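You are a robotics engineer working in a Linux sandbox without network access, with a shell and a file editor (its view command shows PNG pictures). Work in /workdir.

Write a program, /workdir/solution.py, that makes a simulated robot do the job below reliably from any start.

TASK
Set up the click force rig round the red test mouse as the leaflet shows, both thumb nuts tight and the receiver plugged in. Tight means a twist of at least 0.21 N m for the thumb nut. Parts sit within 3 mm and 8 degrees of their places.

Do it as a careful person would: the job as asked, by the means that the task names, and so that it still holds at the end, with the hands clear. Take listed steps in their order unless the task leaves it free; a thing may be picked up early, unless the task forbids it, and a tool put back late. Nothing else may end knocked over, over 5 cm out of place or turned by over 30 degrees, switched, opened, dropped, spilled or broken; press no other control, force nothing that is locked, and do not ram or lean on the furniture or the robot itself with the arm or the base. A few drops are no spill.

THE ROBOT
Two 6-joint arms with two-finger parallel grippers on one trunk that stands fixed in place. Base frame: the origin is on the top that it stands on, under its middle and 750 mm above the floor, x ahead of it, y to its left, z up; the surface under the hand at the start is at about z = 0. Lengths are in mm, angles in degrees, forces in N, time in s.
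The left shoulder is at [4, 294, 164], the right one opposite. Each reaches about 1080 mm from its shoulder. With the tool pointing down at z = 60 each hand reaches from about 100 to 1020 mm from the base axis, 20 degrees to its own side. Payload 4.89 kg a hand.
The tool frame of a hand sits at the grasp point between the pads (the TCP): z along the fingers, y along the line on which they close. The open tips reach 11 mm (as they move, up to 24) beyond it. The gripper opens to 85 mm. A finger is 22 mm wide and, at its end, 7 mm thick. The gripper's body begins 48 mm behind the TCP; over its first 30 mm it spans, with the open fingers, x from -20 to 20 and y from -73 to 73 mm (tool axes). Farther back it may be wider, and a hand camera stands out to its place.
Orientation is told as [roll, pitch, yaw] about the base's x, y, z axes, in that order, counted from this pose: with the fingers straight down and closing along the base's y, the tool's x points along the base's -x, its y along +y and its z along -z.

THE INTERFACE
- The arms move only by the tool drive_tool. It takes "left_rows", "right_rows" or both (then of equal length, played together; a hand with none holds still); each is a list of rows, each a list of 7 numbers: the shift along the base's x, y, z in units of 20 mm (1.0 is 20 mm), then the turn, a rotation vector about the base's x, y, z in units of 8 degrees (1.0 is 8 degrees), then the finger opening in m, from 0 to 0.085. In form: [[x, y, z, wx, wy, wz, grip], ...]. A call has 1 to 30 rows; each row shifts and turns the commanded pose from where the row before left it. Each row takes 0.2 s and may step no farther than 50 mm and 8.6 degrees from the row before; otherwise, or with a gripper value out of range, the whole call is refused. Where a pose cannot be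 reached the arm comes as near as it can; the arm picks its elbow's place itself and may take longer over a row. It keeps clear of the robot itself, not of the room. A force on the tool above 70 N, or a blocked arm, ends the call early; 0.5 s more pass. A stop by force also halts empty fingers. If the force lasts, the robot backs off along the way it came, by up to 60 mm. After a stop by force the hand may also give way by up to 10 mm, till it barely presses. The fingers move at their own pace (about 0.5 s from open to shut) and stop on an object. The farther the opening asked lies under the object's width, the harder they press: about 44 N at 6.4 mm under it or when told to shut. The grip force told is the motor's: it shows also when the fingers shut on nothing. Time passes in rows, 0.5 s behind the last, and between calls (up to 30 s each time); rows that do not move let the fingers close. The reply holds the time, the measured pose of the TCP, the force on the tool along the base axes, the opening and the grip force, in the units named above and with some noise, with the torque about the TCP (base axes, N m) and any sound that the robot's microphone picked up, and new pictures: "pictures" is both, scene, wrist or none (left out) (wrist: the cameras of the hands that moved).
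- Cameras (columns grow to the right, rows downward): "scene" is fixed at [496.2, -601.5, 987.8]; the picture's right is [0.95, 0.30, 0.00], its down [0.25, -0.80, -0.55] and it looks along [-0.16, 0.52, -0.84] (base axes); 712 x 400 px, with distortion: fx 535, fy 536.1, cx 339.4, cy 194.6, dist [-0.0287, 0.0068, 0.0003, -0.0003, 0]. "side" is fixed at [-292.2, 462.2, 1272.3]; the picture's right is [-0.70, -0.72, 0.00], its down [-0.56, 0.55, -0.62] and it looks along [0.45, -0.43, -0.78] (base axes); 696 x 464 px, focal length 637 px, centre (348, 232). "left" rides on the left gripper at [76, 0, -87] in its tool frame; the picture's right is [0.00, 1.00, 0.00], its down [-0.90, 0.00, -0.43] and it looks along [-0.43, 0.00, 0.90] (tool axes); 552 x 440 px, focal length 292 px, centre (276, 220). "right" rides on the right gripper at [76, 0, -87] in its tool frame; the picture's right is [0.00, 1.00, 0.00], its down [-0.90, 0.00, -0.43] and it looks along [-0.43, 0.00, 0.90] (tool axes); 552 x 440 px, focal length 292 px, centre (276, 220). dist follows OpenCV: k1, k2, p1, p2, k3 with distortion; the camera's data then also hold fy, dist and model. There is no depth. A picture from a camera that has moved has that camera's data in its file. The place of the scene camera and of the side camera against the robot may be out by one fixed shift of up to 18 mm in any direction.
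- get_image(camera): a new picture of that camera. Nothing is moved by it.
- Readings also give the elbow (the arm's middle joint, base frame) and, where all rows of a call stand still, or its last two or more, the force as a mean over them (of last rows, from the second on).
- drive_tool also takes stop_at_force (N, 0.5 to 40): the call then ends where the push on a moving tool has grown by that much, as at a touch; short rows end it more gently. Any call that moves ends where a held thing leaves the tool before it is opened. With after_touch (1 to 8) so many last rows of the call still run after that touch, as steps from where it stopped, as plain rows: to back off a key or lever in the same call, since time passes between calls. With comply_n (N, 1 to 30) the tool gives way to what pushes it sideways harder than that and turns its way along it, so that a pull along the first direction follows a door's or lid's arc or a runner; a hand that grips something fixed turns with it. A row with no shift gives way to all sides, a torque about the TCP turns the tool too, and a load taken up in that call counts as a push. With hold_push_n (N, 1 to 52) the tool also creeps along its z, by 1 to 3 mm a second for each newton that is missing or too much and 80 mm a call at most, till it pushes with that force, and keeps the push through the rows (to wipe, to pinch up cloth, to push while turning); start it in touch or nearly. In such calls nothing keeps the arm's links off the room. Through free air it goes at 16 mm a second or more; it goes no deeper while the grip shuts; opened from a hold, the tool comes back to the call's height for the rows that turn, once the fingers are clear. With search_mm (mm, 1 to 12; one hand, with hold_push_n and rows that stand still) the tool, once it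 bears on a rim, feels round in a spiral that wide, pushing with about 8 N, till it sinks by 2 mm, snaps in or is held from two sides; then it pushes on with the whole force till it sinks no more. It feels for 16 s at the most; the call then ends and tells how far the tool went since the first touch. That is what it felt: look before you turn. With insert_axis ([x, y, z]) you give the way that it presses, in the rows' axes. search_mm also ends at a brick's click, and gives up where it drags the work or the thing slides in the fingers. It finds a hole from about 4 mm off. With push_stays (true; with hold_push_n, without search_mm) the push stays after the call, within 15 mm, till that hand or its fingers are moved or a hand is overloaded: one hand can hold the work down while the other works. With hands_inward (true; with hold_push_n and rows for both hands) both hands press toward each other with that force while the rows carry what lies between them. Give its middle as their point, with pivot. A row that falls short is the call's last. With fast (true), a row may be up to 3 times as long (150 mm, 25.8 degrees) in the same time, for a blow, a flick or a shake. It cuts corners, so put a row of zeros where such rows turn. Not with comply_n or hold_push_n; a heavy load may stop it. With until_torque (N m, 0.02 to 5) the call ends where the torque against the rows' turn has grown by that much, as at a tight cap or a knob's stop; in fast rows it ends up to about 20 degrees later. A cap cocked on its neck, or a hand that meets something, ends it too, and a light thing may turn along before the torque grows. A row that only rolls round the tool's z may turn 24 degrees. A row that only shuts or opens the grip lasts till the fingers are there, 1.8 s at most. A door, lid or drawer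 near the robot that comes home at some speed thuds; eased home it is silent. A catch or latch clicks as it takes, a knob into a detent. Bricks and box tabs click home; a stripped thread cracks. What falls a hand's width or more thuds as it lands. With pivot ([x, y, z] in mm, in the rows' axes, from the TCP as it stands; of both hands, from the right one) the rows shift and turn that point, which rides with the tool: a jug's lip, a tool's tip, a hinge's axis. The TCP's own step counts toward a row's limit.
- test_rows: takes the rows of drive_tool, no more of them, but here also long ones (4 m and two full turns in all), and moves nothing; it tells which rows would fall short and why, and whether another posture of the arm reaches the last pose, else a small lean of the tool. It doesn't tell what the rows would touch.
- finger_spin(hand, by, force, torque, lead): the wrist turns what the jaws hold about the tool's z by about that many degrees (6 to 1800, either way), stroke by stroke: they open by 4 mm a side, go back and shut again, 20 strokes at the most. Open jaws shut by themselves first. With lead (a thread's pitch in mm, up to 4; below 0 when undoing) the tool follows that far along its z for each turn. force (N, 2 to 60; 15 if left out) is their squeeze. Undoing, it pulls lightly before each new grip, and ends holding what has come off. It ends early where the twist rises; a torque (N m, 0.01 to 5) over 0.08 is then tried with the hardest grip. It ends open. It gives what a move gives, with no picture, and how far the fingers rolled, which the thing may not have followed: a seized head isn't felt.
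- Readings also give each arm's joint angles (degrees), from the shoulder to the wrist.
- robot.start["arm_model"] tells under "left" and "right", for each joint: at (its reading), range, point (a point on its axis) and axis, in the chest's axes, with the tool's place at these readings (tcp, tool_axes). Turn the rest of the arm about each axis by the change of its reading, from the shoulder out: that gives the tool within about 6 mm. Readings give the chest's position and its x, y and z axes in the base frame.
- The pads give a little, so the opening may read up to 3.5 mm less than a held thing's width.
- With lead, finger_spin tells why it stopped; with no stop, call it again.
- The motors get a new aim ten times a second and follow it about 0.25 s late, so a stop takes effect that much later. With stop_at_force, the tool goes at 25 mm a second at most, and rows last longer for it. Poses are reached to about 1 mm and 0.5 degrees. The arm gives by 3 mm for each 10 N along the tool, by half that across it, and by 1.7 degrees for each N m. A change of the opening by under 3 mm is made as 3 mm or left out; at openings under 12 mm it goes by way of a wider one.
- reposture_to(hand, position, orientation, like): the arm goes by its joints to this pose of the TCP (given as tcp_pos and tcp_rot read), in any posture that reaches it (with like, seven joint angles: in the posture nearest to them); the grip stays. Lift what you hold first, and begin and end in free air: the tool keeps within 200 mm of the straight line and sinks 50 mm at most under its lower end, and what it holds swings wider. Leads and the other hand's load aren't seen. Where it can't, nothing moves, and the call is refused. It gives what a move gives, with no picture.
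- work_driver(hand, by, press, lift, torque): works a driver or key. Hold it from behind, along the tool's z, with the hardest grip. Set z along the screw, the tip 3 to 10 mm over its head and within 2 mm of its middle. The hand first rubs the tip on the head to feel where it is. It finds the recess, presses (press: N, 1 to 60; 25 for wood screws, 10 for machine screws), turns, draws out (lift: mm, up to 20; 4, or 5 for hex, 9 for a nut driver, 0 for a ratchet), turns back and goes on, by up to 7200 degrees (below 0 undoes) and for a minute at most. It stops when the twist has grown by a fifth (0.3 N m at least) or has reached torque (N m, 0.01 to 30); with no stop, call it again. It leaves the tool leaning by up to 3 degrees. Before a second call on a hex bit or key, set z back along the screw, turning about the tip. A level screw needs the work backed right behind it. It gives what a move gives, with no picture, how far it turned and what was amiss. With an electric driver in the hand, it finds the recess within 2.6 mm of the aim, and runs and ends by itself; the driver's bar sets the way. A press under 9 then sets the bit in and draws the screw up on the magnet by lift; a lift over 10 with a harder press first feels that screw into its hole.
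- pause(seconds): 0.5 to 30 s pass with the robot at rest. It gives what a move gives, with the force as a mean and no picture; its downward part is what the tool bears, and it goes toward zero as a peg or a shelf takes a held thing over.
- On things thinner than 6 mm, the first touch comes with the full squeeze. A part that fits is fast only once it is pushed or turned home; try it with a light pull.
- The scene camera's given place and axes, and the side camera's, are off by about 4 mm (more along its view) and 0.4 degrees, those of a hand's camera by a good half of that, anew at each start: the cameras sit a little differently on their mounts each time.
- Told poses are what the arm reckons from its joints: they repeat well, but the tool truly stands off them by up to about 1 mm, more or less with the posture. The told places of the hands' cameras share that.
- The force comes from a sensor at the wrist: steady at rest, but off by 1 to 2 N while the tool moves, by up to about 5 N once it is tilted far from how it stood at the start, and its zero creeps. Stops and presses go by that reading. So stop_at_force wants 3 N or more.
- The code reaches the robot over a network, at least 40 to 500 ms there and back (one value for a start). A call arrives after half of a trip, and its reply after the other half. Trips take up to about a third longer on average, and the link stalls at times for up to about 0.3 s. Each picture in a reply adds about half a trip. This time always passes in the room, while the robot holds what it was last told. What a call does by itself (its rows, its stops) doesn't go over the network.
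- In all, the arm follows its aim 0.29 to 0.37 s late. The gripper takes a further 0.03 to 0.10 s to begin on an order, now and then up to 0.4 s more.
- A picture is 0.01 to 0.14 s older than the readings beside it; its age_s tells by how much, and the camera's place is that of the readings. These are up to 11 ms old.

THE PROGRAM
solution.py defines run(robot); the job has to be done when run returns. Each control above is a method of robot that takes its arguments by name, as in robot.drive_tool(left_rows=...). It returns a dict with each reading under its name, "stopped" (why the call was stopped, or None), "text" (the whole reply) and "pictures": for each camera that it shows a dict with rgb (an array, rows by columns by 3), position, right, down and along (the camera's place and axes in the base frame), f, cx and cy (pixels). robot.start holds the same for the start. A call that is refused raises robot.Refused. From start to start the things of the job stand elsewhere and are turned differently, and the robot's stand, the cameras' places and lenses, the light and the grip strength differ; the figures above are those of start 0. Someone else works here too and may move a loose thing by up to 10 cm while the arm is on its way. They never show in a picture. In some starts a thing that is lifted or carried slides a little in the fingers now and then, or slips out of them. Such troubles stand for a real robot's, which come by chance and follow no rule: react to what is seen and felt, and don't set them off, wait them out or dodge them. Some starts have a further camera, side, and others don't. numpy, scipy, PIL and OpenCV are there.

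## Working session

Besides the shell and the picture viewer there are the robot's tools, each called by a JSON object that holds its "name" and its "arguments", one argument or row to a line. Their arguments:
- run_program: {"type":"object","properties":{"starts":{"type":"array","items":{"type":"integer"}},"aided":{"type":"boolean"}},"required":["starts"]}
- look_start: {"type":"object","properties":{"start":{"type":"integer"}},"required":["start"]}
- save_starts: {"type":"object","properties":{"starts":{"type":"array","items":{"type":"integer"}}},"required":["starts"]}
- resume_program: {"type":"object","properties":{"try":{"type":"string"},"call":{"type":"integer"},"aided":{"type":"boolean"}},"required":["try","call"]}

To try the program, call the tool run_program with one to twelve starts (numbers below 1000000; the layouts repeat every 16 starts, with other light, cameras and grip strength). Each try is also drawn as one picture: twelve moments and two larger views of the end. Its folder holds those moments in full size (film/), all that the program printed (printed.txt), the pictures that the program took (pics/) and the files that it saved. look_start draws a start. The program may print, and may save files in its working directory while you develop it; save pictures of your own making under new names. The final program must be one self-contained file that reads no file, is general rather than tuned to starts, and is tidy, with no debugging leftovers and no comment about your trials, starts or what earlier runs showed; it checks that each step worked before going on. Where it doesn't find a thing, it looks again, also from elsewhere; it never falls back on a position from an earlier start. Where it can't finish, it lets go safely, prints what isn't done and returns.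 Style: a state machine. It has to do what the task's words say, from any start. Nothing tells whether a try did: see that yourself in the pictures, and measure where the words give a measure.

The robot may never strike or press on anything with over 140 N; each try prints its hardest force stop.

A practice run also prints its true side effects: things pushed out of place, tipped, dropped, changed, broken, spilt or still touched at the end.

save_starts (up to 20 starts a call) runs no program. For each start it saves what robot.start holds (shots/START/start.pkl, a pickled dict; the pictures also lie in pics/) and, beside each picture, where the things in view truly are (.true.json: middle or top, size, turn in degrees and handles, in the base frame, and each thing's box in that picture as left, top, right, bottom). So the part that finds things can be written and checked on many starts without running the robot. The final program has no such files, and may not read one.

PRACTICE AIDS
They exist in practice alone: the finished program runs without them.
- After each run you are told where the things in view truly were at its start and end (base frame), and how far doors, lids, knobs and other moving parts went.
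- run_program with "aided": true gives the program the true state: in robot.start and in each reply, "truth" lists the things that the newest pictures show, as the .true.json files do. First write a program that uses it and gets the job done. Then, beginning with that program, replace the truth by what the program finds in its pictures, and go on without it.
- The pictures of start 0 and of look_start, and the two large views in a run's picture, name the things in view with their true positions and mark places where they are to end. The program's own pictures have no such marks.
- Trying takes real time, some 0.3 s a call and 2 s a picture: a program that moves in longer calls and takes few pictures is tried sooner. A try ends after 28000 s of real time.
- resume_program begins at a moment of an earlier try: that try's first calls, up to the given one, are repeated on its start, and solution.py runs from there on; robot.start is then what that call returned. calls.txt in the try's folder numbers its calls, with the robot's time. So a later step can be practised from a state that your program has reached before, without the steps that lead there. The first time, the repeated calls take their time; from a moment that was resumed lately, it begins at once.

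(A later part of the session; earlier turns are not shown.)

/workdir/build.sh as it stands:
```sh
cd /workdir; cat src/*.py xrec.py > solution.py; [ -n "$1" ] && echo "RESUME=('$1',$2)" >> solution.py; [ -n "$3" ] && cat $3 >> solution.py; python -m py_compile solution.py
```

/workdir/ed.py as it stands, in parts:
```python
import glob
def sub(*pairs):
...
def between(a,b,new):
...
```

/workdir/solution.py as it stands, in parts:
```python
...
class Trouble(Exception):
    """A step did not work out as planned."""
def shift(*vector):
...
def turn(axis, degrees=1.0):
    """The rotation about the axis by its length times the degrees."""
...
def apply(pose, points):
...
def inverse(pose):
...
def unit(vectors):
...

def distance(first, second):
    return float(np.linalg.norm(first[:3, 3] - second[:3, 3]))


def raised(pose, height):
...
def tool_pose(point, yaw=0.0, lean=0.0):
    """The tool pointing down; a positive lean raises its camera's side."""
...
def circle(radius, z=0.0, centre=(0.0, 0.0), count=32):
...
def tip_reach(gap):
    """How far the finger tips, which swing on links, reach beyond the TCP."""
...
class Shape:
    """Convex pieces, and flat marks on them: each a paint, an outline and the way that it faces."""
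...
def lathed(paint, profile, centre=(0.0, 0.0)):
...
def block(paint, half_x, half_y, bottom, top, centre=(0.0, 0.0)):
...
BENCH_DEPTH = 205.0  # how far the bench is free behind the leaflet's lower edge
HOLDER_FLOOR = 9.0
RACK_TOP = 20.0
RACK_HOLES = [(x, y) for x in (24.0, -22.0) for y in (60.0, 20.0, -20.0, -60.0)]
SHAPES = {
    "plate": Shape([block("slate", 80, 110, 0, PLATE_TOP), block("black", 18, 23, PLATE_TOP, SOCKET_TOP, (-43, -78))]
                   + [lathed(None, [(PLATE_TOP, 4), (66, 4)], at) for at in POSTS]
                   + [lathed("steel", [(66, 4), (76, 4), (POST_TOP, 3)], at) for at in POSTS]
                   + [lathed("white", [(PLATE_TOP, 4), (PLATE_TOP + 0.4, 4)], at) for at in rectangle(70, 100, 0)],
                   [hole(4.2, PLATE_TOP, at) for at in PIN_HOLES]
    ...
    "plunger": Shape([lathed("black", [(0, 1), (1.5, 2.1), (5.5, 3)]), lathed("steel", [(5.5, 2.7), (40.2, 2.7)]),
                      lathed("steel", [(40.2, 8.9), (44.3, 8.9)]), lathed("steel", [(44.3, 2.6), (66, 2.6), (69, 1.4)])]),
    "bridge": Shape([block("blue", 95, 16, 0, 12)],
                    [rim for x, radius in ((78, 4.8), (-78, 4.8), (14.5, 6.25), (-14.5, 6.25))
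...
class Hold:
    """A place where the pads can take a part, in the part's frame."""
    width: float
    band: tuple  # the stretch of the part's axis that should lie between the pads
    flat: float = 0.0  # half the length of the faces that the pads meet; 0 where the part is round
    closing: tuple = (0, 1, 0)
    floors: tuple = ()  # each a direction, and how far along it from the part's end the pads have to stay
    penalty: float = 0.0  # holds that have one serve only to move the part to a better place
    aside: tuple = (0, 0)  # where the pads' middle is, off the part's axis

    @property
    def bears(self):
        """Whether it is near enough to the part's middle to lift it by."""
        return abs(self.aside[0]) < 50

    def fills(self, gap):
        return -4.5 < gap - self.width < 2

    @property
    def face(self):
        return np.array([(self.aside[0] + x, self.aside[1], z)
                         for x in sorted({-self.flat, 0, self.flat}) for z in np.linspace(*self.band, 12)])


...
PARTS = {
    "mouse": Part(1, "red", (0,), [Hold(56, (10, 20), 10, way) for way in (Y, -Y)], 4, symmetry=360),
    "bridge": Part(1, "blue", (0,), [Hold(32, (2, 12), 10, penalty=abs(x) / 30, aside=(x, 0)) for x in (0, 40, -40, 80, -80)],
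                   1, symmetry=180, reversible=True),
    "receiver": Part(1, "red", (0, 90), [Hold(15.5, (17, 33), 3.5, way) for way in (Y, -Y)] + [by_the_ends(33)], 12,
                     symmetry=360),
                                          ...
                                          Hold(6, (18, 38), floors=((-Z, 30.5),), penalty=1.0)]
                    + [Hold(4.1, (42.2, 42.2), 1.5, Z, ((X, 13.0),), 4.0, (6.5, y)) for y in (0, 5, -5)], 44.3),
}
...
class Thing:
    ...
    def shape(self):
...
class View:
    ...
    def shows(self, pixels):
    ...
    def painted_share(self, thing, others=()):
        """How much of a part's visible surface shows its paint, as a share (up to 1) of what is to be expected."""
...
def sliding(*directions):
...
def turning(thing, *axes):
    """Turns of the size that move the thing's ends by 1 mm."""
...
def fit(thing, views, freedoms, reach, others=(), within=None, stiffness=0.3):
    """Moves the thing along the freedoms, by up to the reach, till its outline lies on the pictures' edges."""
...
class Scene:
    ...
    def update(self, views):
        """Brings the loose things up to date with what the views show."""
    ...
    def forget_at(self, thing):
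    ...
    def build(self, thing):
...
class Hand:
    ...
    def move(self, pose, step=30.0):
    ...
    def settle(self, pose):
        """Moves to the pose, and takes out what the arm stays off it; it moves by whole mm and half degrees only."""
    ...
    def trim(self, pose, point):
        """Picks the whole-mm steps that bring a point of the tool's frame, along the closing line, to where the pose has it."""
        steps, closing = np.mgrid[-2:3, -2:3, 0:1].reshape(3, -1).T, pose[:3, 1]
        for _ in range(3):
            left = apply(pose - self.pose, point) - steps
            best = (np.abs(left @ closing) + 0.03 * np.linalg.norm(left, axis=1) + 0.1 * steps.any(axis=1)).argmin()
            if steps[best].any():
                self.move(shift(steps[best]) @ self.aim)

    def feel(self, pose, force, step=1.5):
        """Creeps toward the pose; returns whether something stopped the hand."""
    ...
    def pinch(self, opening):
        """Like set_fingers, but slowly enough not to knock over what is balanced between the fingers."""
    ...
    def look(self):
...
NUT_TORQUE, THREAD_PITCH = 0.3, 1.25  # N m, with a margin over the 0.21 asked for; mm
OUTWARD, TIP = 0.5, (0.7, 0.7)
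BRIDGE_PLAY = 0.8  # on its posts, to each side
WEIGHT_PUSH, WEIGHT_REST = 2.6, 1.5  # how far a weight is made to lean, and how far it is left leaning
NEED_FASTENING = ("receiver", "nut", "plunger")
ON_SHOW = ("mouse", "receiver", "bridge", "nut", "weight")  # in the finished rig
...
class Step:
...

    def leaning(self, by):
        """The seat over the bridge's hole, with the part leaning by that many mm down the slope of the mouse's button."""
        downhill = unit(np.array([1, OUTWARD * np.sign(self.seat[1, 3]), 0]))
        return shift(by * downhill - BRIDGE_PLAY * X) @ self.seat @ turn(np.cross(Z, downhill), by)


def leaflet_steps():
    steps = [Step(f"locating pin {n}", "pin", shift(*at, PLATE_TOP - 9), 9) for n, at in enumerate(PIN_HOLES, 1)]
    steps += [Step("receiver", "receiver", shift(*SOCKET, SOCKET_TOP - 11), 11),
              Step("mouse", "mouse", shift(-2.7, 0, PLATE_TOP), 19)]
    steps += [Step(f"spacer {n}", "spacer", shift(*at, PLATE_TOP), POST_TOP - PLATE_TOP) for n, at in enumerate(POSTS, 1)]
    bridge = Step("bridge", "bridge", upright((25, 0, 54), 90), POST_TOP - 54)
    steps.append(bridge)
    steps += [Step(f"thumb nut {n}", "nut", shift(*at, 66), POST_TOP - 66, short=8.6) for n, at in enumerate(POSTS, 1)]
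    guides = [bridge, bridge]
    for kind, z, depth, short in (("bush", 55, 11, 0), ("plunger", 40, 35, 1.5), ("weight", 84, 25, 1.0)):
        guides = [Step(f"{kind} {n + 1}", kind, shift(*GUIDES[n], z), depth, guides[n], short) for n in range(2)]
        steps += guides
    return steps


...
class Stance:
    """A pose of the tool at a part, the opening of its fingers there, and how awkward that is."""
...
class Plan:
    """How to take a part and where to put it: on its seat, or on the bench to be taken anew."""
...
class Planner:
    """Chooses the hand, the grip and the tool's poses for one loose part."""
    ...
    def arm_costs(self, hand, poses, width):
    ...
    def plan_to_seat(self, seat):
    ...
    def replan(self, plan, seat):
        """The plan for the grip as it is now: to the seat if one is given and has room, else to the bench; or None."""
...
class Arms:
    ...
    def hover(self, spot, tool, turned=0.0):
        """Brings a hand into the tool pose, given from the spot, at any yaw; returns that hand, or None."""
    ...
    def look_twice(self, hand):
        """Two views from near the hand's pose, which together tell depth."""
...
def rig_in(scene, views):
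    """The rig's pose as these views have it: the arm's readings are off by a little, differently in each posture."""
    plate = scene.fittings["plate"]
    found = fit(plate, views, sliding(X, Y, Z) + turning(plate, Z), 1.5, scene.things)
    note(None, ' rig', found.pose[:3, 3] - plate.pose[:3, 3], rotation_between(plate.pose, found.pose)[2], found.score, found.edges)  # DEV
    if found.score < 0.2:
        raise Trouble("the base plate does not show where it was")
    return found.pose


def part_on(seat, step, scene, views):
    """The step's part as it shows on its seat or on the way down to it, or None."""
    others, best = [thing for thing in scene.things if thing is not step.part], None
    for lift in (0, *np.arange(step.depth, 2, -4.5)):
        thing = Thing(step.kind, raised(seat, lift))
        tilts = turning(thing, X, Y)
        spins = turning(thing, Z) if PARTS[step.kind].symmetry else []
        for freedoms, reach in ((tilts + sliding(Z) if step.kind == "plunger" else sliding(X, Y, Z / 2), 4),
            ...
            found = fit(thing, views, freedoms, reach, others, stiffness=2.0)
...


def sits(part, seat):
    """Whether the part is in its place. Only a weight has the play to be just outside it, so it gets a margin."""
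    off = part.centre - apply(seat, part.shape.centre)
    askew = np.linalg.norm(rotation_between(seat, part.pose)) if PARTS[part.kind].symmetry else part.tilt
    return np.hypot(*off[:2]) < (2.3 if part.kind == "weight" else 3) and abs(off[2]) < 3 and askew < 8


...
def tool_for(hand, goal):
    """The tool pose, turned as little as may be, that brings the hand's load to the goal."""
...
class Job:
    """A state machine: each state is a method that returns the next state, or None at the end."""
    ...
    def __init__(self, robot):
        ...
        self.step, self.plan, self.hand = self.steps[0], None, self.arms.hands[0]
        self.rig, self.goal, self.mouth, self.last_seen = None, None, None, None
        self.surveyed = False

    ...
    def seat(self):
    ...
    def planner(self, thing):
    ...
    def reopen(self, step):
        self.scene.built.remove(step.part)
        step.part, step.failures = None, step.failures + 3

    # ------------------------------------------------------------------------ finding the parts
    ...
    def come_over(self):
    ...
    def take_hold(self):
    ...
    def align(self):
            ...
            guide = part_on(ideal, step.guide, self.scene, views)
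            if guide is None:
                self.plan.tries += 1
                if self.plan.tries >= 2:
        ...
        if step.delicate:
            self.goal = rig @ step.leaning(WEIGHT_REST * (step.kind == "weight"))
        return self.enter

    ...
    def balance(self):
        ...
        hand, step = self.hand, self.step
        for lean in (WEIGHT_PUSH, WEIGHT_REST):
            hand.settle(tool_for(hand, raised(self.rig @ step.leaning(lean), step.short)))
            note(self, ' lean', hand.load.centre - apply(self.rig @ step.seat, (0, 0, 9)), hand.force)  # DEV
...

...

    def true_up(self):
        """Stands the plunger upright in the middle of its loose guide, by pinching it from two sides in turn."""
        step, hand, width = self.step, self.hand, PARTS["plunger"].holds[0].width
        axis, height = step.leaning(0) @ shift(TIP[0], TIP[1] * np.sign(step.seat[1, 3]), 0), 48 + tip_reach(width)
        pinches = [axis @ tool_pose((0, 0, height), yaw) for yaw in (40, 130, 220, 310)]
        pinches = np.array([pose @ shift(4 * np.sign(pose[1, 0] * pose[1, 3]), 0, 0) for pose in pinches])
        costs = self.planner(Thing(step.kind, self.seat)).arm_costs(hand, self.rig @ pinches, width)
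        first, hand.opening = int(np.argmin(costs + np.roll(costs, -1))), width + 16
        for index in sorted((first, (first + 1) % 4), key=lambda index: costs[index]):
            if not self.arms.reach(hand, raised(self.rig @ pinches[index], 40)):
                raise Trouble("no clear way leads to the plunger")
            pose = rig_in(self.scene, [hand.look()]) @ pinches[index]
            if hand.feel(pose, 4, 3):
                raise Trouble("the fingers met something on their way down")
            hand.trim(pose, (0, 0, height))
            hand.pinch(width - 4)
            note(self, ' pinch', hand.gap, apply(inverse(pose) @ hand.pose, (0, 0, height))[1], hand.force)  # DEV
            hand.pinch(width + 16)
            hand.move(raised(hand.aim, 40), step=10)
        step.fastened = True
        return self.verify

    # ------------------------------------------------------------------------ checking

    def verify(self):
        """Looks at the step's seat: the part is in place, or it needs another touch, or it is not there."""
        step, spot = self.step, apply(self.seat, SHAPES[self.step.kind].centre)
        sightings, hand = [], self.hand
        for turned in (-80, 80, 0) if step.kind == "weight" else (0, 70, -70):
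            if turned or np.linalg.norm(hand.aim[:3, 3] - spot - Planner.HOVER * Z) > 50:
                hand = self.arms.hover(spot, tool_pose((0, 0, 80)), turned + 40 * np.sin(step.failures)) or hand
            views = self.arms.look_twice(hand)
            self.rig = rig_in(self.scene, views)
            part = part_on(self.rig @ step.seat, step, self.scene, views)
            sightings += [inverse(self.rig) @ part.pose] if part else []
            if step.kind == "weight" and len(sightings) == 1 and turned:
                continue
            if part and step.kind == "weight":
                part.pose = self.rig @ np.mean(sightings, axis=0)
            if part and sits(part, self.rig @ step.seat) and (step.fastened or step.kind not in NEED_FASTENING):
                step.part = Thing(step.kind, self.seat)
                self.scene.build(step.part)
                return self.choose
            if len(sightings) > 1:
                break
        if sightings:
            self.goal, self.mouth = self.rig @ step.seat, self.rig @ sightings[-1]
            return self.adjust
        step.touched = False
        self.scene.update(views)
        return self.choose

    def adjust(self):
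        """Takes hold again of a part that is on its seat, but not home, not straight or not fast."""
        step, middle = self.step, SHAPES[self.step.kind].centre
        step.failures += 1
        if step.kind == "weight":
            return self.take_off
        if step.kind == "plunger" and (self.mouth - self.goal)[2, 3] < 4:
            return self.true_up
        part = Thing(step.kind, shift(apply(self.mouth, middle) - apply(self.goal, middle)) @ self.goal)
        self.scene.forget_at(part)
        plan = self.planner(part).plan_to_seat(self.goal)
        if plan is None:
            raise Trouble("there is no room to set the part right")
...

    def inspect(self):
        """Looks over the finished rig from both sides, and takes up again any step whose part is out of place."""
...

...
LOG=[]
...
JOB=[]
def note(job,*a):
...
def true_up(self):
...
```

```bash
cd /workdir && cp -r src src_b18 && python - <<'E'
from ed import *
sub('''    found = fit(plate, views, sliding(X, Y, Z) + turning(plate, Z), 1.5, scene.things)
''','''    landmarks = [thing for thing in scene.built if thing.kind in ("pin", "nut")]
    found = fit(plate, views, sliding(X, Y, Z) + turning(plate, Z), 1.5, scene.things, riders=landmarks)
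''',
'''        steps, closing = np.mgrid[-2:3, -2:3, 0:1].reshape(3, -1).T, pose[:3, 1]
''','''        steps, closing = np.mgrid[-1:2, -1:2, -1:2].reshape(3, -1).T, pose[:3, 1]
''',
'''0.03 * np.linalg.norm(left, axis=1) + 0.1''','''0.1 * (left ** 2).sum(axis=1) + 0.1''',
'''    "bridge": Shape([block("blue"''','''    "spigot": Shape([lathed("white", [(COLLAR_TOP - 0.2, 8.7), (COLLAR_TOP, 8.7)]),  # a plunger's top, seen from above
                     lathed("steel", [(COLLAR_TOP, 2.7), (66, 2.7)]), lathed("white", [(66.5, 2.5), (69, 1.4)])]),
    "bridge": Shape([block("blue"''',
'''                      lathed("steel", [(40.2, 8.9), (44.3, 8.9)]), lathed("steel", [(44.3, 2.6), (66, 2.6), (69, 1.4)])]),''',
'''                      lathed("steel", [(40.2, 8.9), (COLLAR_TOP, 8.9)]),
                      lathed("steel", [(COLLAR_TOP, 2.6), (66, 2.6), (69, 1.4)])]),''',
'''for y in (0, 5, -5)], 44.3),''','''for y in (0, 5, -5)], COLLAR_TOP),''',
'''HOLDER_FLOOR = 9.0
''','''BUTTON_TOP = 40.0  # of the mouse, under a guide
COLLAR_TOP = 44.3  # over a plunger's tip
HOLDER_FLOOR = 9.0
''',
'''OUTWARD, TIP = 0.5, (0.7, 0.7)
''','',
'''WEIGHT_PUSH, WEIGHT_REST = 2.6, 1.5  # how far a weight is made to lean, and how far it is left leaning
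''','''TIP_OFFSET = 1.1  # of a plunger from the middle of its guide, which leaves it little room to lean
''',
'''("plunger", 40, 35, 1.5)''','''("plunger", BUTTON_TOP, 35, 1.5)''',
'''            self.goal = rig @ step.leaning(WEIGHT_REST * (step.kind == "weight"))''','''            self.goal = rig @ step.leaning()''',
'''        for lean in (WEIGHT_PUSH, WEIGHT_REST):
            hand.settle(tool_for(hand, raised(self.rig @ step.leaning(lean), step.short)))''','''        for degrees in (2.0, 1.0):
            hand.settle(tool_for(hand, raised(self.rig @ step.leaning(degrees), step.short)))''',
'''            if guide is None:
                self.plan.tries += 1''','''            if guide is None or (step.guide.delicate and guide.tilt > 8):
                self.plan.tries += 1''',
'''        step.part, step.failures = None, step.failures + 3
''','''        step.part, step.failures, step.fastened = None, step.failures + 2, step.fastened and not step.delicate
''')
between('    def leaning(self, by):','\n\ndef leaflet_steps','''    @property
    def side(self):
        return np.sign(self.seat[1, 3])

    def leaning(self, degrees=1.0):
        """The seat of a plunger or its weight when the plunger leans down the slope of the mouse's button."""
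        downhill, height = unit(X + self.side * Y), self.seat[2, 3] - BUTTON_TOP
        tip = shift(TIP_OFFSET * downhill - BRIDGE_PLAY * X - height * Z) @ self.seat
        return tip @ turn(np.cross(Z, downhill), degrees) @ shift(height * Z)
''')
between('def part_on(','\n\ndef sits','''def by_its_spigot(plunger, views, others):
    """The pose of a standing plunger, with its lean taken from where its spigot shows."""
    spigot = Thing("spigot", shift(apply(plunger.pose, COLLAR_TOP * Z) - COLLAR_TOP * Z))
    length = spigot.shape.height - COLLAR_TOP
    leans = [np.r_[way / 2, np.degrees(np.cross(Z, way)) / length] for way in (X, Y)]
    spigot.pose = fit(spigot, views, leans, 8, others).pose
    return fit(spigot, views, leans + sliding(X, Y, Z / 4), 0, others, stiffness=1.0).pose


def part_on(seat, step, scene, views):
    """The step's part as it shows on its seat, on the way down to it or keeled over on it; or None."""
    others, best = [thing for thing in scene.things if thing is not step.part], None
    guesses = [seat] + [raised(seat, lift) for lift in np.arange(step.depth, 2, -4.5)]
    if step.delicate:
        pivot = (60 - step.seat[2, 3]) * Z
        guesses += [seat @ shift(pivot - 2 * Z) @ turn(axis, 12) @ shift(-pivot) for axis in circle(1, count=8)]
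    for guess in guesses:
        thing = Thing(step.kind, guess)
        tilts = turning(thing, X, Y)
        spins = turning(thing, Z) if PARTS[step.kind].symmetry else []
        for freedoms, reach in ((tilts + sliding(Z) if step.kind == "plunger" else sliding(X, Y, Z / 2), 4),
                                (sliding(X, Y, Z) + tilts + spins, 0), (sliding(X, Y, Z) + tilts + spins, 0)):
            found = fit(thing, views, freedoms, reach, others, stiffness=2.0)
            thing.pose = found.pose
        painted = max(view.painted_share(thing, others) for view in views)
        thing.score = found.score * painted * min(1.0, found.edges / 40) - (0.0 if guess is seat else 0.1)
        if (thing.pose - seat)[2, 3] < (-6.5 if step.kind == "weight" else -4):
            thing.score = 0.0
        if best is None or thing.score > best.score:
            best = thing
        if best.score > 0.6:
            break
    if step.kind == "plunger":
        best.pose = by_its_spigot(best, views, others)
    note(None, ' on', step.kind, best.centre - apply(seat, best.shape.centre), best.tilt, best.score)  # DEV
    return best if best.score > 0.42 else None
''')
between('    def true_up(self):','    # ------------------------------------------------------------------------ checking','''    def true_up(self):
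        """Stands the plunger up in its loose guide, by pinching it across the button's slope and then along it."""
        step, hand, width = self.step, self.hand, PARTS["plunger"].holds[0].width
        height, aside = COLLAR_TOP + 4 + tip_reach(width), 6 if self.scene.built[-1].kind == "weight" else 3
        pinches = [step.leaning() @ tool_pose(height * Z, step.side * yaw) for yaw in (45, 135, 225, 315)]
        pinches = np.array([pose @ shift(aside * step.side * np.sign(pose[1, 0]) * X) for pose in pinches])
        costs = self.planner(Thing(step.kind, self.seat)).arm_costs(hand, self.rig @ pinches, width)
        hand.opening = width + 16
        for index in min(itertools.product((0, 2), (1, 3)), key=lambda pair: costs[list(pair)].sum()):
            if not self.arms.reach(hand, raised(self.rig @ pinches[index], 40)):
                raise Trouble("no clear way leads to the plunger")
            pose = rig_in(self.scene, [hand.look()]) @ pinches[index]
            hand.settle(raised(pose, 26))
            if hand.feel(pose, 4, 3):
                raise Trouble("the fingers met something on their way down")
            hand.trim(pose, height * Z)
            hand.pinch(width - 4)
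            note(self, ' pinch', hand.gap, apply(inverse(pose) @ hand.pose, (0, 0, height)), hand.force)  # DEV
            hand.pinch(width + 16)
            hand.move(raised(hand.aim, 40), step=10)
        step.fastened = True
        return self.verify

''')
sub('''6 if self.scene.built[-1].kind == "weight" else 3''','''3 + 3 * any(other.part for other in self.steps[-2:])''')
between('    def verify(self):','    def inspect(self):','''    def verify(self):
        """Looks at the step's seat: the part is in place, or it needs another touch, or it is not there."""
        step, spot = self.step, apply(self.seat, SHAPES[self.step.kind].centre)
        sightings, hand, needed = [], self.hand, 2 if step.kind == "weight" else 1
        for turned in (-80, 80, 0) if step.kind == "weight" else (0, 70, -70):
            if turned or np.linalg.norm(hand.aim[:3, 3] - spot - Planner.HOVER * Z) > 50:
                hand = self.arms.hover(spot, tool_pose((10, 0, 85)), turned + 40 * np.sin(step.failures)) or hand
            views = self.arms.look_twice(hand)
            self.rig = rig_in(self.scene, views)
            self.goal = self.rig @ step.seat
            part = part_on(self.goal, step, self.scene, views)
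            if part:
                sightings.append(inverse(self.rig) @ part.pose)
                part.pose = self.rig @ mean_pose(sightings[-needed:])
                if len(sightings) >= needed and sits(part, self.goal) and (step.fastened or step.kind not in NEED_FASTENING):
                    step.part = Thing(step.kind, self.seat)
                    self.scene.build(step.part)
                    return self.choose
            if len(sightings) > 1:
                break
        if sightings:
            self.stray = Thing(step.kind, self.rig @ mean_pose(sightings[-needed:]))
            step.failures += 1
            return self.take_off if step.kind == "weight" else self.adjust
        step.touched = False
        self.scene.update(views)
        return self.choose

    def adjust(self):
        """Takes hold again of a part that is on its seat, but not home, not straight or not fast."""
        step, part = self.step, self.stray
        if step.kind != "plunger":
            part.pose = shift(part.centre - apply(self.goal, part.shape.centre)) @ self.goal
        elif part.tilt < 6 and (part.pose - self.goal)[2, 3] < 4:
            return self.true_up
        self.scene.forget_at(part)
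        plan = self.planner(part).plan_to_seat(self.goal)
        if plan is None:
            raise Trouble("there is no room to set the part right")
        self.plan, hand = plan, plan.hand
        self.scene.loose.append(part)
        self.come_over()
        self.take_hold()
        if step.delicate:
            self.goal = self.rig @ step.leaning()
            hand.feel(shift(6 * part.pose[:3, 2]) @ hand.aim, 5, 0.7)
        hand.feel(raised(tool_for(hand, self.goal), max((part.pose - self.goal)[2, 3], 0)), 5, 0.7)
        return self.lower

    def take_off(self):
        """Takes a weight that leans too far off again, so that its plunger can be stood up anew."""
        step, weight, hold = self.step, self.stray, PARTS["weight"].holds[0]
        tools = np.array([weight.pose @ tool_pose((0, 2 * step.side, 5 + tip_reach(hold.width)), yaw) for yaw in (90, -90)])
        costs = {(hand, index): cost for hand in self.arms.hands
                 for index, cost in enumerate(self.planner(weight).arm_costs(hand, tools, hold.width))}
        hand, index = min(costs, key=costs.get)
        grip, pick = inverse(tools[index]) @ weight.pose, Stance(tools[index], hold.width + 14, 0)
        self.plan = Plan(hand, weight, hold, grip, pick, replace(pick, pose=self.seat @ inverse(grip)), True, 0)
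        self.come_over()
        pose = rig_in(self.scene, [hand.look()]) @ inverse(self.rig) @ pick.pose
        hand.settle(pose @ shift(-26 * Z))
        if hand.feel(pose, 4, 3):
            raise Trouble("the fingers met something on their way down")
        hand.pinch(hold.width - 9)
        note(self, ' pinch', hand.side, hand.gap, hand.force)  # DEV
        if hand.feel(pose @ shift(-32 * Z), 5, 1.5) or not hold.fills(hand.gap):
            raise Trouble("the weight does not come off")
        hand.load, hand.grip, step.touched = weight, grip, False
        self.reopen(step.guide)
        hand.move(raised(hand.aim, 25))
        self.plan = self.planner(weight).replan(self.plan, None) or self.plan
        return self.give_up if self.plan.seats else self.carry

''')
sub('''        self.rig, self.goal, self.mouth, self.last_seen = None, None, None, None
''','''        self.rig = None  # the rig's pose in the latest close views
        self.mouth = self.goal = None  # the poses at which the part in hand enters its place, and ends in it
        self.stray = None  # a part that was found not quite in its place
        self.last_seen = None
''',
'''def distance(first, second):''','''def mean_pose(poses):
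    mean = np.mean(poses, axis=0)
    mean[:3, :3] = Rotation.from_matrix(np.array(poses)[:, :3, :3]).mean().as_matrix()
    return mean


def distance(first, second):''',
'''(2.3 if part.kind == "weight" else 3)''','''(2.6 if part.kind == "weight" else 3)''')
E
cat > x7.py <<'E'
def tr(job):
    P=np.round(job.scene.fittings['plate'].pose[:3,3]/10)*10;T={}
    for e in [x[2] for x in LOG if x[0]=='get_image'][-3:]:
        for t in e['truth']:
            if 'mouse' in t['name']:T['m']='%d %d/%d'%(*(np.array(t['centre'])-P)[:2],t['yaw'])
            if t['centre'][2]>62 and 'nut' not in t['name']:
                own=(t['centre'][1]-P[1])*job.step.seat[1,3]>0;k=t['name'].split()[-1][0]
                if own or k=='w':T[k if own else 'W']='%d %d %d/%d'%(*(np.array(t['centre'])-P),t['tilt'])
    return ' '.join(k+':'+T[k] for k in 'bwWm' if k in T)
verify0,inspect0,balance0=Job.verify,Job.inspect,Job.balance;RNG=np.random.default_rng();sits0=sits;LAST={};FORCE=set();CY=[0];SAB=set()
def sits(part,seat):
    if part.kind=='weight':
        LAST[int(seat[1,3]<JOB[0].scene.fittings['plate'].pose[1,3])+1]=(part.centre-apply(seat,part.shape.centre)).round(1),np.degrees(part.pose[:2,2]).round()
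        if JOB[0].step in FORCE:return False
    return sits0(part,seat)
def verify(self):
    st=self.step;LAST.clear();nxt=verify0(self)
    if st.kind=='weight' and LAST:note(0,' RES','later' if st in FORCE else 'fresh',st.name[-1],*LAST[int(st.name[-1])],tr(self))
    FORCE.discard(st);return nxt
def balance(self):
    if self.step not in SAB:return balance0(self)
    SAB.clear();note(0,' RES sabotage');a=RNG.uniform(170,280)*self.step.side
    self.hand.settle(tool_for(self.hand,shift(apply(turn(Z,a),(7,0,1)))@self.rig@self.step.seat@turn(apply(turn(Z,a),Y),7)));return self.release
def inspect(self):
    self.robot.pause(seconds=20);LAST.clear();nxt=inspect0(self);note(0,' RES inspect',nxt.__name__,*[LAST[k][0] for k in sorted(LAST)],tr(self))
    if nxt!=self.finish or CY[0]>=3:return nxt
    CY[0]+=1
    for s in self.steps:s.failures=0
    st=self.steps[-1-RNG.integers(2)];self.reopen(st);FORCE.add(st)
    if CY[0]==3:SAB.add(st)
    return self.choose
Job.verify,Job.inspect,Job.balance=verify,inspect,balance
E
sh build.sh "" "" x7.py && python -m pyflakes solution.py 2>/dev/null | head
```

```text
(no output)
```

{"name": "run_program", "arguments": {
  "starts": [17,18,20,21,23,24,38],
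  "aided": true
}}

```text
start 17: the program ran to its end; ended at 1717 s after 872 calls; force stops 0; side effects: none; picture: runs/019_start17/film.png
truly, at the start (base frame, mm): locating pin middle [542.0, 189.0, 14.0], turned 64.0 degrees; locating pin middle [487.0, 369.0, 14.0], turned 83.0 degrees; locating pin middle [348.0, 163.0, 14.0], turned -44.0 degrees; locating pin middle [481.0, 8.0, 14.0], turned -85.0 degrees; red test mouse middle [401.0, 69.0, 16.0], turned -68.0 degrees; guide bridge middle [167.0, -419.0, 6.0], turned -70.0 degrees; spacer middle [599.0, 223.0, 20.0], turned 47.0 degrees; guide bush middle [323.0, 331.0, 10.0], turned 91.0 degrees; plunger middle [191.0, 231.0, 8.0], turned -74.0 degrees; ring weight middle [285.0, -414.0, 9.0], turned -106.0 degrees; spacer middle [289.0, 285.0, 20.0], turned -98.0 degrees; guide bush middle [227.0, -22.0, 10.0], turned 123.0 degrees; plunger middle [157.0, -41.0, 8.0], turned -177.0 degrees; ring weight middle [185.0, -221.0, 9.0], turned -4.0 degrees; red receiver middle [292.0, -229.0, 26.0], turned -72.0 degrees; thumb nut middle [386.0, -314.0, 8.0], turned 83.0 degrees
truly, at the end (base frame, mm): locating pin middle [313.0, -52.0, 19.0], turned -55.0 degrees; locating pin middle [312.0, -108.0, 19.0], turned -7.0 degrees; locating pin middle [402.0, -106.0, 19.0], turned -104.0 degrees; locating pin middle [401.0, -53.0, 19.0], turned -100.0 degrees; red test mouse middle [357.0, -80.0, 30.0], turned -90.0 degrees; guide bridge middle [384.0, -80.0, 60.0], turned -90.0 degrees; spacer middle [385.0, -157.0, 34.0], turned 47.0 degrees; guide bush middle [385.0, -95.0, 65.0], turned 64.0 degrees; plunger middle [385.0, -96.0, 74.0], turned 174.0 degrees; ring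 weight middle [384.0, -73.0, 89.0], turned -129.0 degrees; spacer middle [385.0, -2.0, 34.0], turned -99.0 degrees; guide bush middle [384.0, -66.0, 67.0], turned 112.0 degrees; plunger middle [384.0, -67.0, 71.0], turned 113.0 degrees; ring weight middle [181.0, -80.0, 9.0], turned 11.0 degrees; red receiver middle [322.0, -158.0, 38.0], turned -89.0 degrees; thumb nut middle [385.0, -158.0, 73.0], turned 60.0 degrees
plunger 2: the bush 2 does not show in its place
plunger 2: the bush 2 does not show in its place
plunger 2: the fingers met something on their way down
plunger 2: the fingers met something on their way down
plunger 2: the fingers met something on their way down
Not done: plunger 2, weight 2
872 calls real 1239 cpu 96

start 18: the program ran to its end; ended at 1757 s after 947 calls; force stops 0; side effects: none; picture: runs/019_start18/film.png
truly, at the start (base frame, mm): locating pin middle [49.0, 215.0, 14.0], turned -43.0 degrees; locating pin middle [398.0, 358.0, 14.0], turned -57.0 degrees; locating pin middle [98.0, 129.0, 14.0], turned -65.0 degrees; locating pin middle [323.0, 255.0, 14.0], turned 157.0 degrees; red test mouse middle [412.0, 187.0, 16.0], turned 2.0 degrees; guide bridge middle [506.0, -399.0, 6.0], turned 67.0 degrees; spacer middle [427.0, -1.0, 20.0], turned -135.0 degrees; guide bush middle [218.0, 107.0, 10.0], turned 19.0 degrees; plunger middle [157.0, 62.0, 8.0], turned -164.0 degrees; ring weight middle [320.0, -201.0, 9.0], turned 108.0 degrees; spacer middle [307.0, 93.0, 20.0], turned -117.0 degrees; guide bush middle [235.0, 361.0, 10.0], turned -173.0 degrees; plunger middle [523.0, 277.0, 8.0], turned -66.0 degrees; ring weight middle [145.0, -9.0, 9.0], turned 11.0 degrees; red receiver middle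 [193.0, -165.0, 26.0], turned -74.0 degrees; thumb nut middle [184.0, -339.0, 8.0], turned -76.0 degrees
truly, at the end (base frame, mm): locating pin middle [263.0, -58.0, 19.0], turned -43.0 degrees; locating pin middle [352.0, -3.0, 19.0], turned -72.0 degrees; locating pin middle [263.0, -2.0, 19.0], turned -65.0 degrees; locating pin middle [352.0, -57.0, 19.0], turned 112.0 degrees; red test mouse middle [308.0, -31.0, 30.0], turned -91.0 degrees; guide bridge middle [334.0, -30.0, 60.0], turned 90.0 degrees; spacer middle [335.0, 49.0, 34.0], turned -135.0 degrees; guide bush middle [333.0, -44.0, 67.0], turned 22.0 degrees; plunger middle [332.0, -15.0, 71.0], turned 112.0 degrees; ring weight middle [327.0, -16.0, 89.0], turned 81.0 degrees; spacer middle [335.0, -108.0, 34.0], turned -114.0 degrees; guide bush middle [333.0, -15.0, 67.0], turned -157.0 degrees; plunger middle [332.0, -43.0, 72.0], turned -175.0 degrees; ring weight middle [309.0, -230.0, 9.0], turned 124.0 degrees; red receiver middle [272.0, -108.0, 37.0], turned -90.0 degrees; thumb nut middle [335.0, -108.0, 73.0], turned -100.0 degrees
plunger 2: there is no room to set the part right
plunger 2: there is no room to set the part right
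plunger 2: there is no room to set the part right
plunger 2: there is no room to set the part right
Not done: plunger 2, weight 2
947 calls real 1270 cpu 120

start 20: the program ran to its end; ended at 1494 s after 753 calls; force stops 0; side effects: none; picture: runs/019_start20/film.png
truly, at the start (base frame, mm): locating pin middle [152.0, -21.0, 14.0], turned 67.0 degrees; locating pin middle [480.0, 52.0, 14.0], turned -12.0 degrees; locating pin middle [381.0, 160.0, 14.0], turned 86.0 degrees; locating pin middle [472.0, -115.0, 14.0], turned -132.0 degrees; red test mouse middle [564.0, 242.0, 16.0], turned 88.0 degrees; guide bridge middle [472.0, -268.0, 6.0], turned 91.0 degrees; spacer middle [147.0, 275.0, 20.0], turned 139.0 degrees; guide bush middle [169.0, 66.0, 10.0], turned -162.0 degrees; plunger middle [437.0, 122.0, 8.0], turned -80.0 degrees; ring weight middle [575.0, -382.0, 9.0], turned -80.0 degrees; spacer middle [402.0, 200.0, 20.0], turned 118.0 degrees; guide bush middle [207.0, -85.0, 10.0], turned 180.0 degrees; plunger middle [337.0, 326.0, 8.0], turned 100.0 degrees; ring weight middle [357.0, -402.0, 9.0], turned 141.0 degrees; red receiver middle [340.0, -246.0, 26.0], turned -65.0 degrees; thumb nut middle [202.0, -139.0, 8.0], turned 77.0 degrees
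truly, at the end (base frame, mm): locating pin middle [312.0, -52.0, 19.0], turned 67.0 degrees; locating pin middle [402.0, -54.0, 19.0], turned -27.0 degrees; locating pin middle [401.0, -106.0, 19.0], turned 86.0 degrees; locating pin middle [312.0, -108.0, 19.0], turned -132.0 degrees; red test mouse middle [357.0, -79.0, 30.0], turned -90.0 degrees; guide bridge middle [384.0, -80.0, 60.0], turned 90.0 degrees; spacer middle [385.0, -158.0, 34.0], turned 139.0 degrees; guide bush middle [385.0, -66.0, 67.0], turned -159.0 degrees; plunger middle [385.0, -67.0, 71.0], turned 54.0 degrees; ring weight middle [181.0, -80.0, 9.0], turned -76.0 degrees; spacer middle [385.0, -2.0, 34.0], turned 114.0 degrees; guide bush middle [385.0, -95.0, 65.0], turned 133.0 degrees; plunger middle [385.0, -95.0, 75.0], turned 135.0 degrees; ring weight middle [383.0, -72.0, 89.0], turned -144.0 degrees; red receiver middle [322.0, -158.0, 38.0], turned -90.0 degrees; thumb nut middle [385.0, -2.0, 73.0], turned 52.0 degrees
plunger 2: the fingers met something on their way down
plunger 2: the fingers met something on their way down
plunger 2: the fingers met something on their way down
plunger 2: the fingers met something on their way down
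Not done: plunger 2, weight 2
753 calls real 1059 cpu 82

start 21: the program ran to its end; ended at 1640 s after 778 calls; force stops 1, the hardest at 76 N; side effects: none; picture: runs/019_start21/film.png
truly, at the start (base frame, mm): locating pin middle [459.0, 211.0, 14.0], turned -10.0 degrees; locating pin middle [353.0, 72.0, 14.0], turned 105.0 degrees; locating pin middle [253.0, -25.0, 14.0], turned -175.0 degrees; locating pin middle [191.0, -2.0, 14.0], turned 80.0 degrees; red test mouse middle [425.0, 117.0, 16.0], turned -155.0 degrees; guide bridge middle [442.0, -374.0, 6.0], turned -146.0 degrees; spacer middle [399.0, 273.0, 20.0], turned 37.0 degrees; guide bush middle [400.0, 209.0, 10.0], turned -55.0 degrees; plunger middle [365.0, 346.0, 8.0], turned 49.0 degrees; ring weight middle [209.0, -367.0, 9.0], turned 138.0 degrees; spacer middle [112.0, 44.0, 20.0], turned 170.0 degrees; guide bush middle [205.0, 136.0, 10.0], turned -2.0 degrees; plunger middle [248.0, -137.0, 8.0], turned 55.0 degrees; ring weight middle [288.0, -311.0, 9.0], turned -147.0 degrees; red receiver middle [206.0, -219.0, 26.0], turned -95.0 degrees; thumb nut middle [427.0, -261.0, 8.0], turned 117.0 degrees
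truly, at the end (base frame, mm): locating pin middle [402.0, -53.0, 19.0], turned -25.0 degrees; locating pin middle [401.0, -106.0, 19.0], turned 61.0 degrees; locating pin middle [313.0, -52.0, 19.0], turned -175.0 degrees; locating pin middle [313.0, -108.0, 19.0], turned 35.0 degrees; red test mouse middle [357.0, -79.0, 30.0], turned -90.0 degrees; guide bridge middle [385.0, -80.0, 60.0], turned -90.0 degrees; spacer middle [385.0, -2.0, 34.0], turned 36.0 degrees; guide bush middle [385.0, -66.0, 67.0], turned -68.0 degrees; plunger middle [385.0, -68.0, 71.0], turned 34.0 degrees; ring weight middle [181.0, -80.0, 9.0], turned 158.0 degrees; spacer middle [385.0, -158.0, 34.0], turned 170.0 degrees; guide bush middle [385.0, -95.0, 65.0], turned 68.0 degrees; plunger middle [386.0, -96.0, 74.0], turned 175.0 degrees; ring weight middle [384.0, -73.0, 89.0], turned -149.0 degrees; red receiver middle [322.0, -158.0, 38.0], turned -90.0 degrees; thumb nut middle [385.0, -2.0, 73.0], turned 95.0 degrees
mouse: the left arm stopped on its way: stopped in row 13 (left hand): the force on the tool passed its limit at 76 N (the readings are from after the stop); the commanded pose is now the measured one
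plunger 2: the fingers met something on their way down
plunger 2: the fingers met something on their way down
plunger 2: the fingers met something on their way down
plunger 2: the fingers met something on their way down
Not done: plunger 2, weight 2
778 calls real 1123 cpu 89

start 23: the program ran to its end; ended at 1808 s after 943 calls; force stops 0; side effects: none; picture: runs/019_start23/film.png
truly, at the start (base frame, mm): locating pin middle [191.0, 141.0, 14.0], turned -21.0 degrees; locating pin middle [218.0, 60.0, 14.0], turned 124.0 degrees; locating pin middle [479.0, -84.0, 14.0], turned -115.0 degrees; locating pin middle [101.0, 147.0, 14.0], turned -4.0 degrees; red test mouse middle [227.0, 344.0, 16.0], turned -120.0 degrees; guide bridge middle [566.0, -427.0, 6.0], turned 90.0 degrees; spacer middle [405.0, 108.0, 20.0], turned -14.0 degrees; guide bush middle [310.0, 44.0, 10.0], turned 53.0 degrees; plunger middle [392.0, 55.0, 8.0], turned -77.0 degrees; ring weight middle [254.0, -278.0, 9.0], turned -72.0 degrees; spacer middle [479.0, 106.0, 20.0], turned 84.0 degrees; guide bush middle [225.0, 11.0, 10.0], turned -126.0 degrees; plunger middle [120.0, 10.0, 8.0], turned 77.0 degrees; ring weight middle [422.0, -272.0, 9.0], turned -136.0 degrees; red receiver middle [244.0, -126.0, 26.0], turned -120.0 degrees; thumb nut middle [106.0, -275.0, 8.0], turned 65.0 degrees
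truly, at the end (base frame, mm): locating pin middle [312.0, -52.0, 19.0], turned -22.0 degrees; locating pin middle [402.0, -106.0, 19.0], turned 63.0 degrees; locating pin middle [402.0, -54.0, 19.0], turned -130.0 degrees; locating pin middle [312.0, -108.0, 19.0], turned -4.0 degrees; red test mouse middle [357.0, -80.0, 30.0], turned -90.0 degrees; guide bridge middle [384.0, -79.0, 60.0], turned 90.0 degrees; spacer middle [385.0, -2.0, 34.0], turned -14.0 degrees; guide bush middle [383.0, -93.0, 67.0], turned 23.0 degrees; plunger middle [383.0, -91.0, 72.0], turned 112.0 degrees; ring weight middle [180.0, -21.0, 9.0], turned -85.0 degrees; spacer middle [386.0, -158.0, 34.0], turned 84.0 degrees; guide bush middle [383.0, -66.0, 67.0], turned -119.0 degrees; plunger middle [382.0, -66.0, 71.0], turned 46.0 degrees; ring weight middle [380.0, -86.0, 89.0], turned 176.0 degrees; red receiver middle [322.0, -158.0, 38.0], turned -90.0 degrees; thumb nut middle [385.0, -2.0, 73.0], turned 39.0 degrees
weight 2: the part is no longer where it was seen
weight 2: the part is no longer where it was seen
plunger 1: there is no room to set the part right
plunger 1: there is no room to set the part right
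plunger 1: there is no room to set the part right
plunger 1: there is no room to set the part right
Not done: plunger 1, weight 1
943 calls real 1243 cpu 127

start 24: the program ran to its end; ended at 1912 s after 841 calls; force stops 0; side effects: none; picture: runs/019_start24/film.png
truly, at the start (base frame, mm): locating pin middle [173.0, 186.0, 14.0], turned 22.0 degrees; locating pin middle [371.0, 408.0, 14.0], turned 55.0 degrees; locating pin middle [388.0, 262.0, 14.0], turned 6.0 degrees; locating pin middle [216.0, 384.0, 14.0], turned -83.0 degrees; red test mouse middle [506.0, 401.0, 16.0], turned 98.0 degrees; guide bridge middle [518.0, -213.0, 6.0], turned 143.0 degrees; spacer middle [438.0, 518.0, 20.0], turned 114.0 degrees; guide bush middle [202.0, 485.0, 10.0], turned -57.0 degrees; plunger middle [463.0, 249.0, 8.0], turned -66.0 degrees; ring weight middle [269.0, 69.0, 9.0], turned -71.0 degrees; spacer middle [232.0, 152.0, 20.0], turned -14.0 degrees; guide bush middle [225.0, 224.0, 10.0], turned -125.0 degrees; plunger middle [452.0, 124.0, 8.0], turned 2.0 degrees; ring weight middle [347.0, -69.0, 9.0], turned -16.0 degrees; red receiver middle [251.0, -93.0, 26.0], turned -91.0 degrees; thumb nut middle [128.0, -253.0, 8.0], turned -82.0 degrees
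truly, at the end (base frame, mm): locating pin middle [312.0, 92.0, 19.0], turned 22.0 degrees; locating pin middle [401.0, 147.0, 19.0], turned 40.0 degrees; locating pin middle [312.0, 148.0, 19.0], turned 6.0 degrees; locating pin middle [401.0, 93.0, 19.0], turned -82.0 degrees; red test mouse middle [358.0, 120.0, 30.0], turned -90.0 degrees; guide bridge middle [384.0, 120.0, 60.0], turned 90.0 degrees; spacer middle [385.0, 42.0, 34.0], turned 115.0 degrees; guide bush middle [385.0, 135.0, 65.0], turned -60.0 degrees; plunger middle [385.0, 135.0, 74.0], turned 144.0 degrees; ring weight middle [269.0, 69.0, 9.0], turned -71.0 degrees; spacer middle [385.0, 198.0, 34.0], turned -12.0 degrees; guide bush middle [385.0, 106.0, 65.0], turned -156.0 degrees; plunger middle [452.0, 124.0, 8.0], turned 2.0 degrees; ring weight middle [347.0, -69.0, 9.0], turned -16.0 degrees; red receiver middle [322.0, 42.0, 38.0], turned -90.0 degrees; thumb nut middle [385.0, 42.0, 73.0], turned -116.0 degrees
plunger 2: the right arm stopped on its way: stopped in row 3 (right hand): the held thing left the tool; the commanded pose is now the measured one
plunger 2: the fingers did not close on the part
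plunger 2: the fingers did not close on the part
plunger 2: the fingers did not close on the part
plunger 2: the fingers did not close on the part
Not done: plunger 2, weight 1, weight 2
841 calls real 1242 cpu 161

start 38: the program ran to its end; ended at 1751 s after 793 calls; force stops 0; side effects: none; picture: runs/019_start38/film.png
truly, at the start (base frame, mm): locating pin middle [190.0, 158.0, 14.0], turned -31.0 degrees; locating pin middle [49.0, 61.0, 14.0], turned -22.0 degrees; locating pin middle [43.0, 123.0, 14.0], turned 29.0 degrees; locating pin middle [390.0, 90.0, 14.0], turned 106.0 degrees; red test mouse middle [224.0, 452.0, 16.0], turned -127.0 degrees; guide bridge middle [354.0, -259.0, 6.0], turned -70.0 degrees; spacer middle [500.0, 266.0, 20.0], turned 178.0 degrees; guide bush middle [333.0, 208.0, 10.0], turned 139.0 degrees; plunger middle [127.0, 86.0, 8.0], turned -91.0 degrees; ring weight middle [-1.0, -75.0, 9.0], turned 112.0 degrees; spacer middle [368.0, 406.0, 20.0], turned 67.0 degrees; guide bush middle [155.0, 13.0, 10.0], turned 10.0 degrees; plunger middle [330.0, 299.0, 8.0], turned 169.0 degrees; ring weight middle [154.0, -102.0, 9.0], turned 155.0 degrees; red receiver middle [236.0, -214.0, 26.0], turned -61.0 degrees; thumb nut middle [79.0, -302.0, 8.0], turned -22.0 degrees
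truly, at the end (base frame, mm): locating pin middle [213.0, 48.0, 19.0], turned -31.0 degrees; locating pin middle [302.0, 46.0, 19.0], turned -96.0 degrees; locating pin middle [212.0, -8.0, 19.0], turned 29.0 degrees; locating pin middle [301.0, -7.0, 19.0], turned 106.0 degrees; red test mouse middle [258.0, 20.0, 30.0], turned -89.0 degrees; guide bridge middle [284.0, 20.0, 60.0], turned -90.0 degrees; spacer middle [285.0, -58.0, 34.0], turned 13.0 degrees; guide bush middle [285.0, 5.0, 65.0], turned -158.0 degrees; plunger middle [286.0, 33.0, 71.0], turned 85.0 degrees; ring weight middle [341.0, -180.0, 9.0], turned 158.0 degrees; spacer middle [285.0, 98.0, 34.0], turned 67.0 degrees; guide bush middle [285.0, 34.0, 67.0], turned -114.0 degrees; plunger middle [286.0, 5.0, 74.0], turned 144.0 degrees; ring weight middle [289.0, 29.0, 89.0], turned -128.0 degrees; red receiver middle [222.0, -58.0, 38.0], turned -90.0 degrees; thumb nut middle [285.0, 98.0, 73.0], turned -45.0 degrees
weight 2: the plunger 2 does not show in its place
weight 2: the plunger 2 does not show in its place
plunger 2: the fingers met something on their way down
plunger 2: the fingers met something on their way down
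plunger 2: the fingers met something on their way down
plunger 2: the fingers met something on their way down
Not done: plunger 2, weight 2
793 calls real 1243 cpu 111
```

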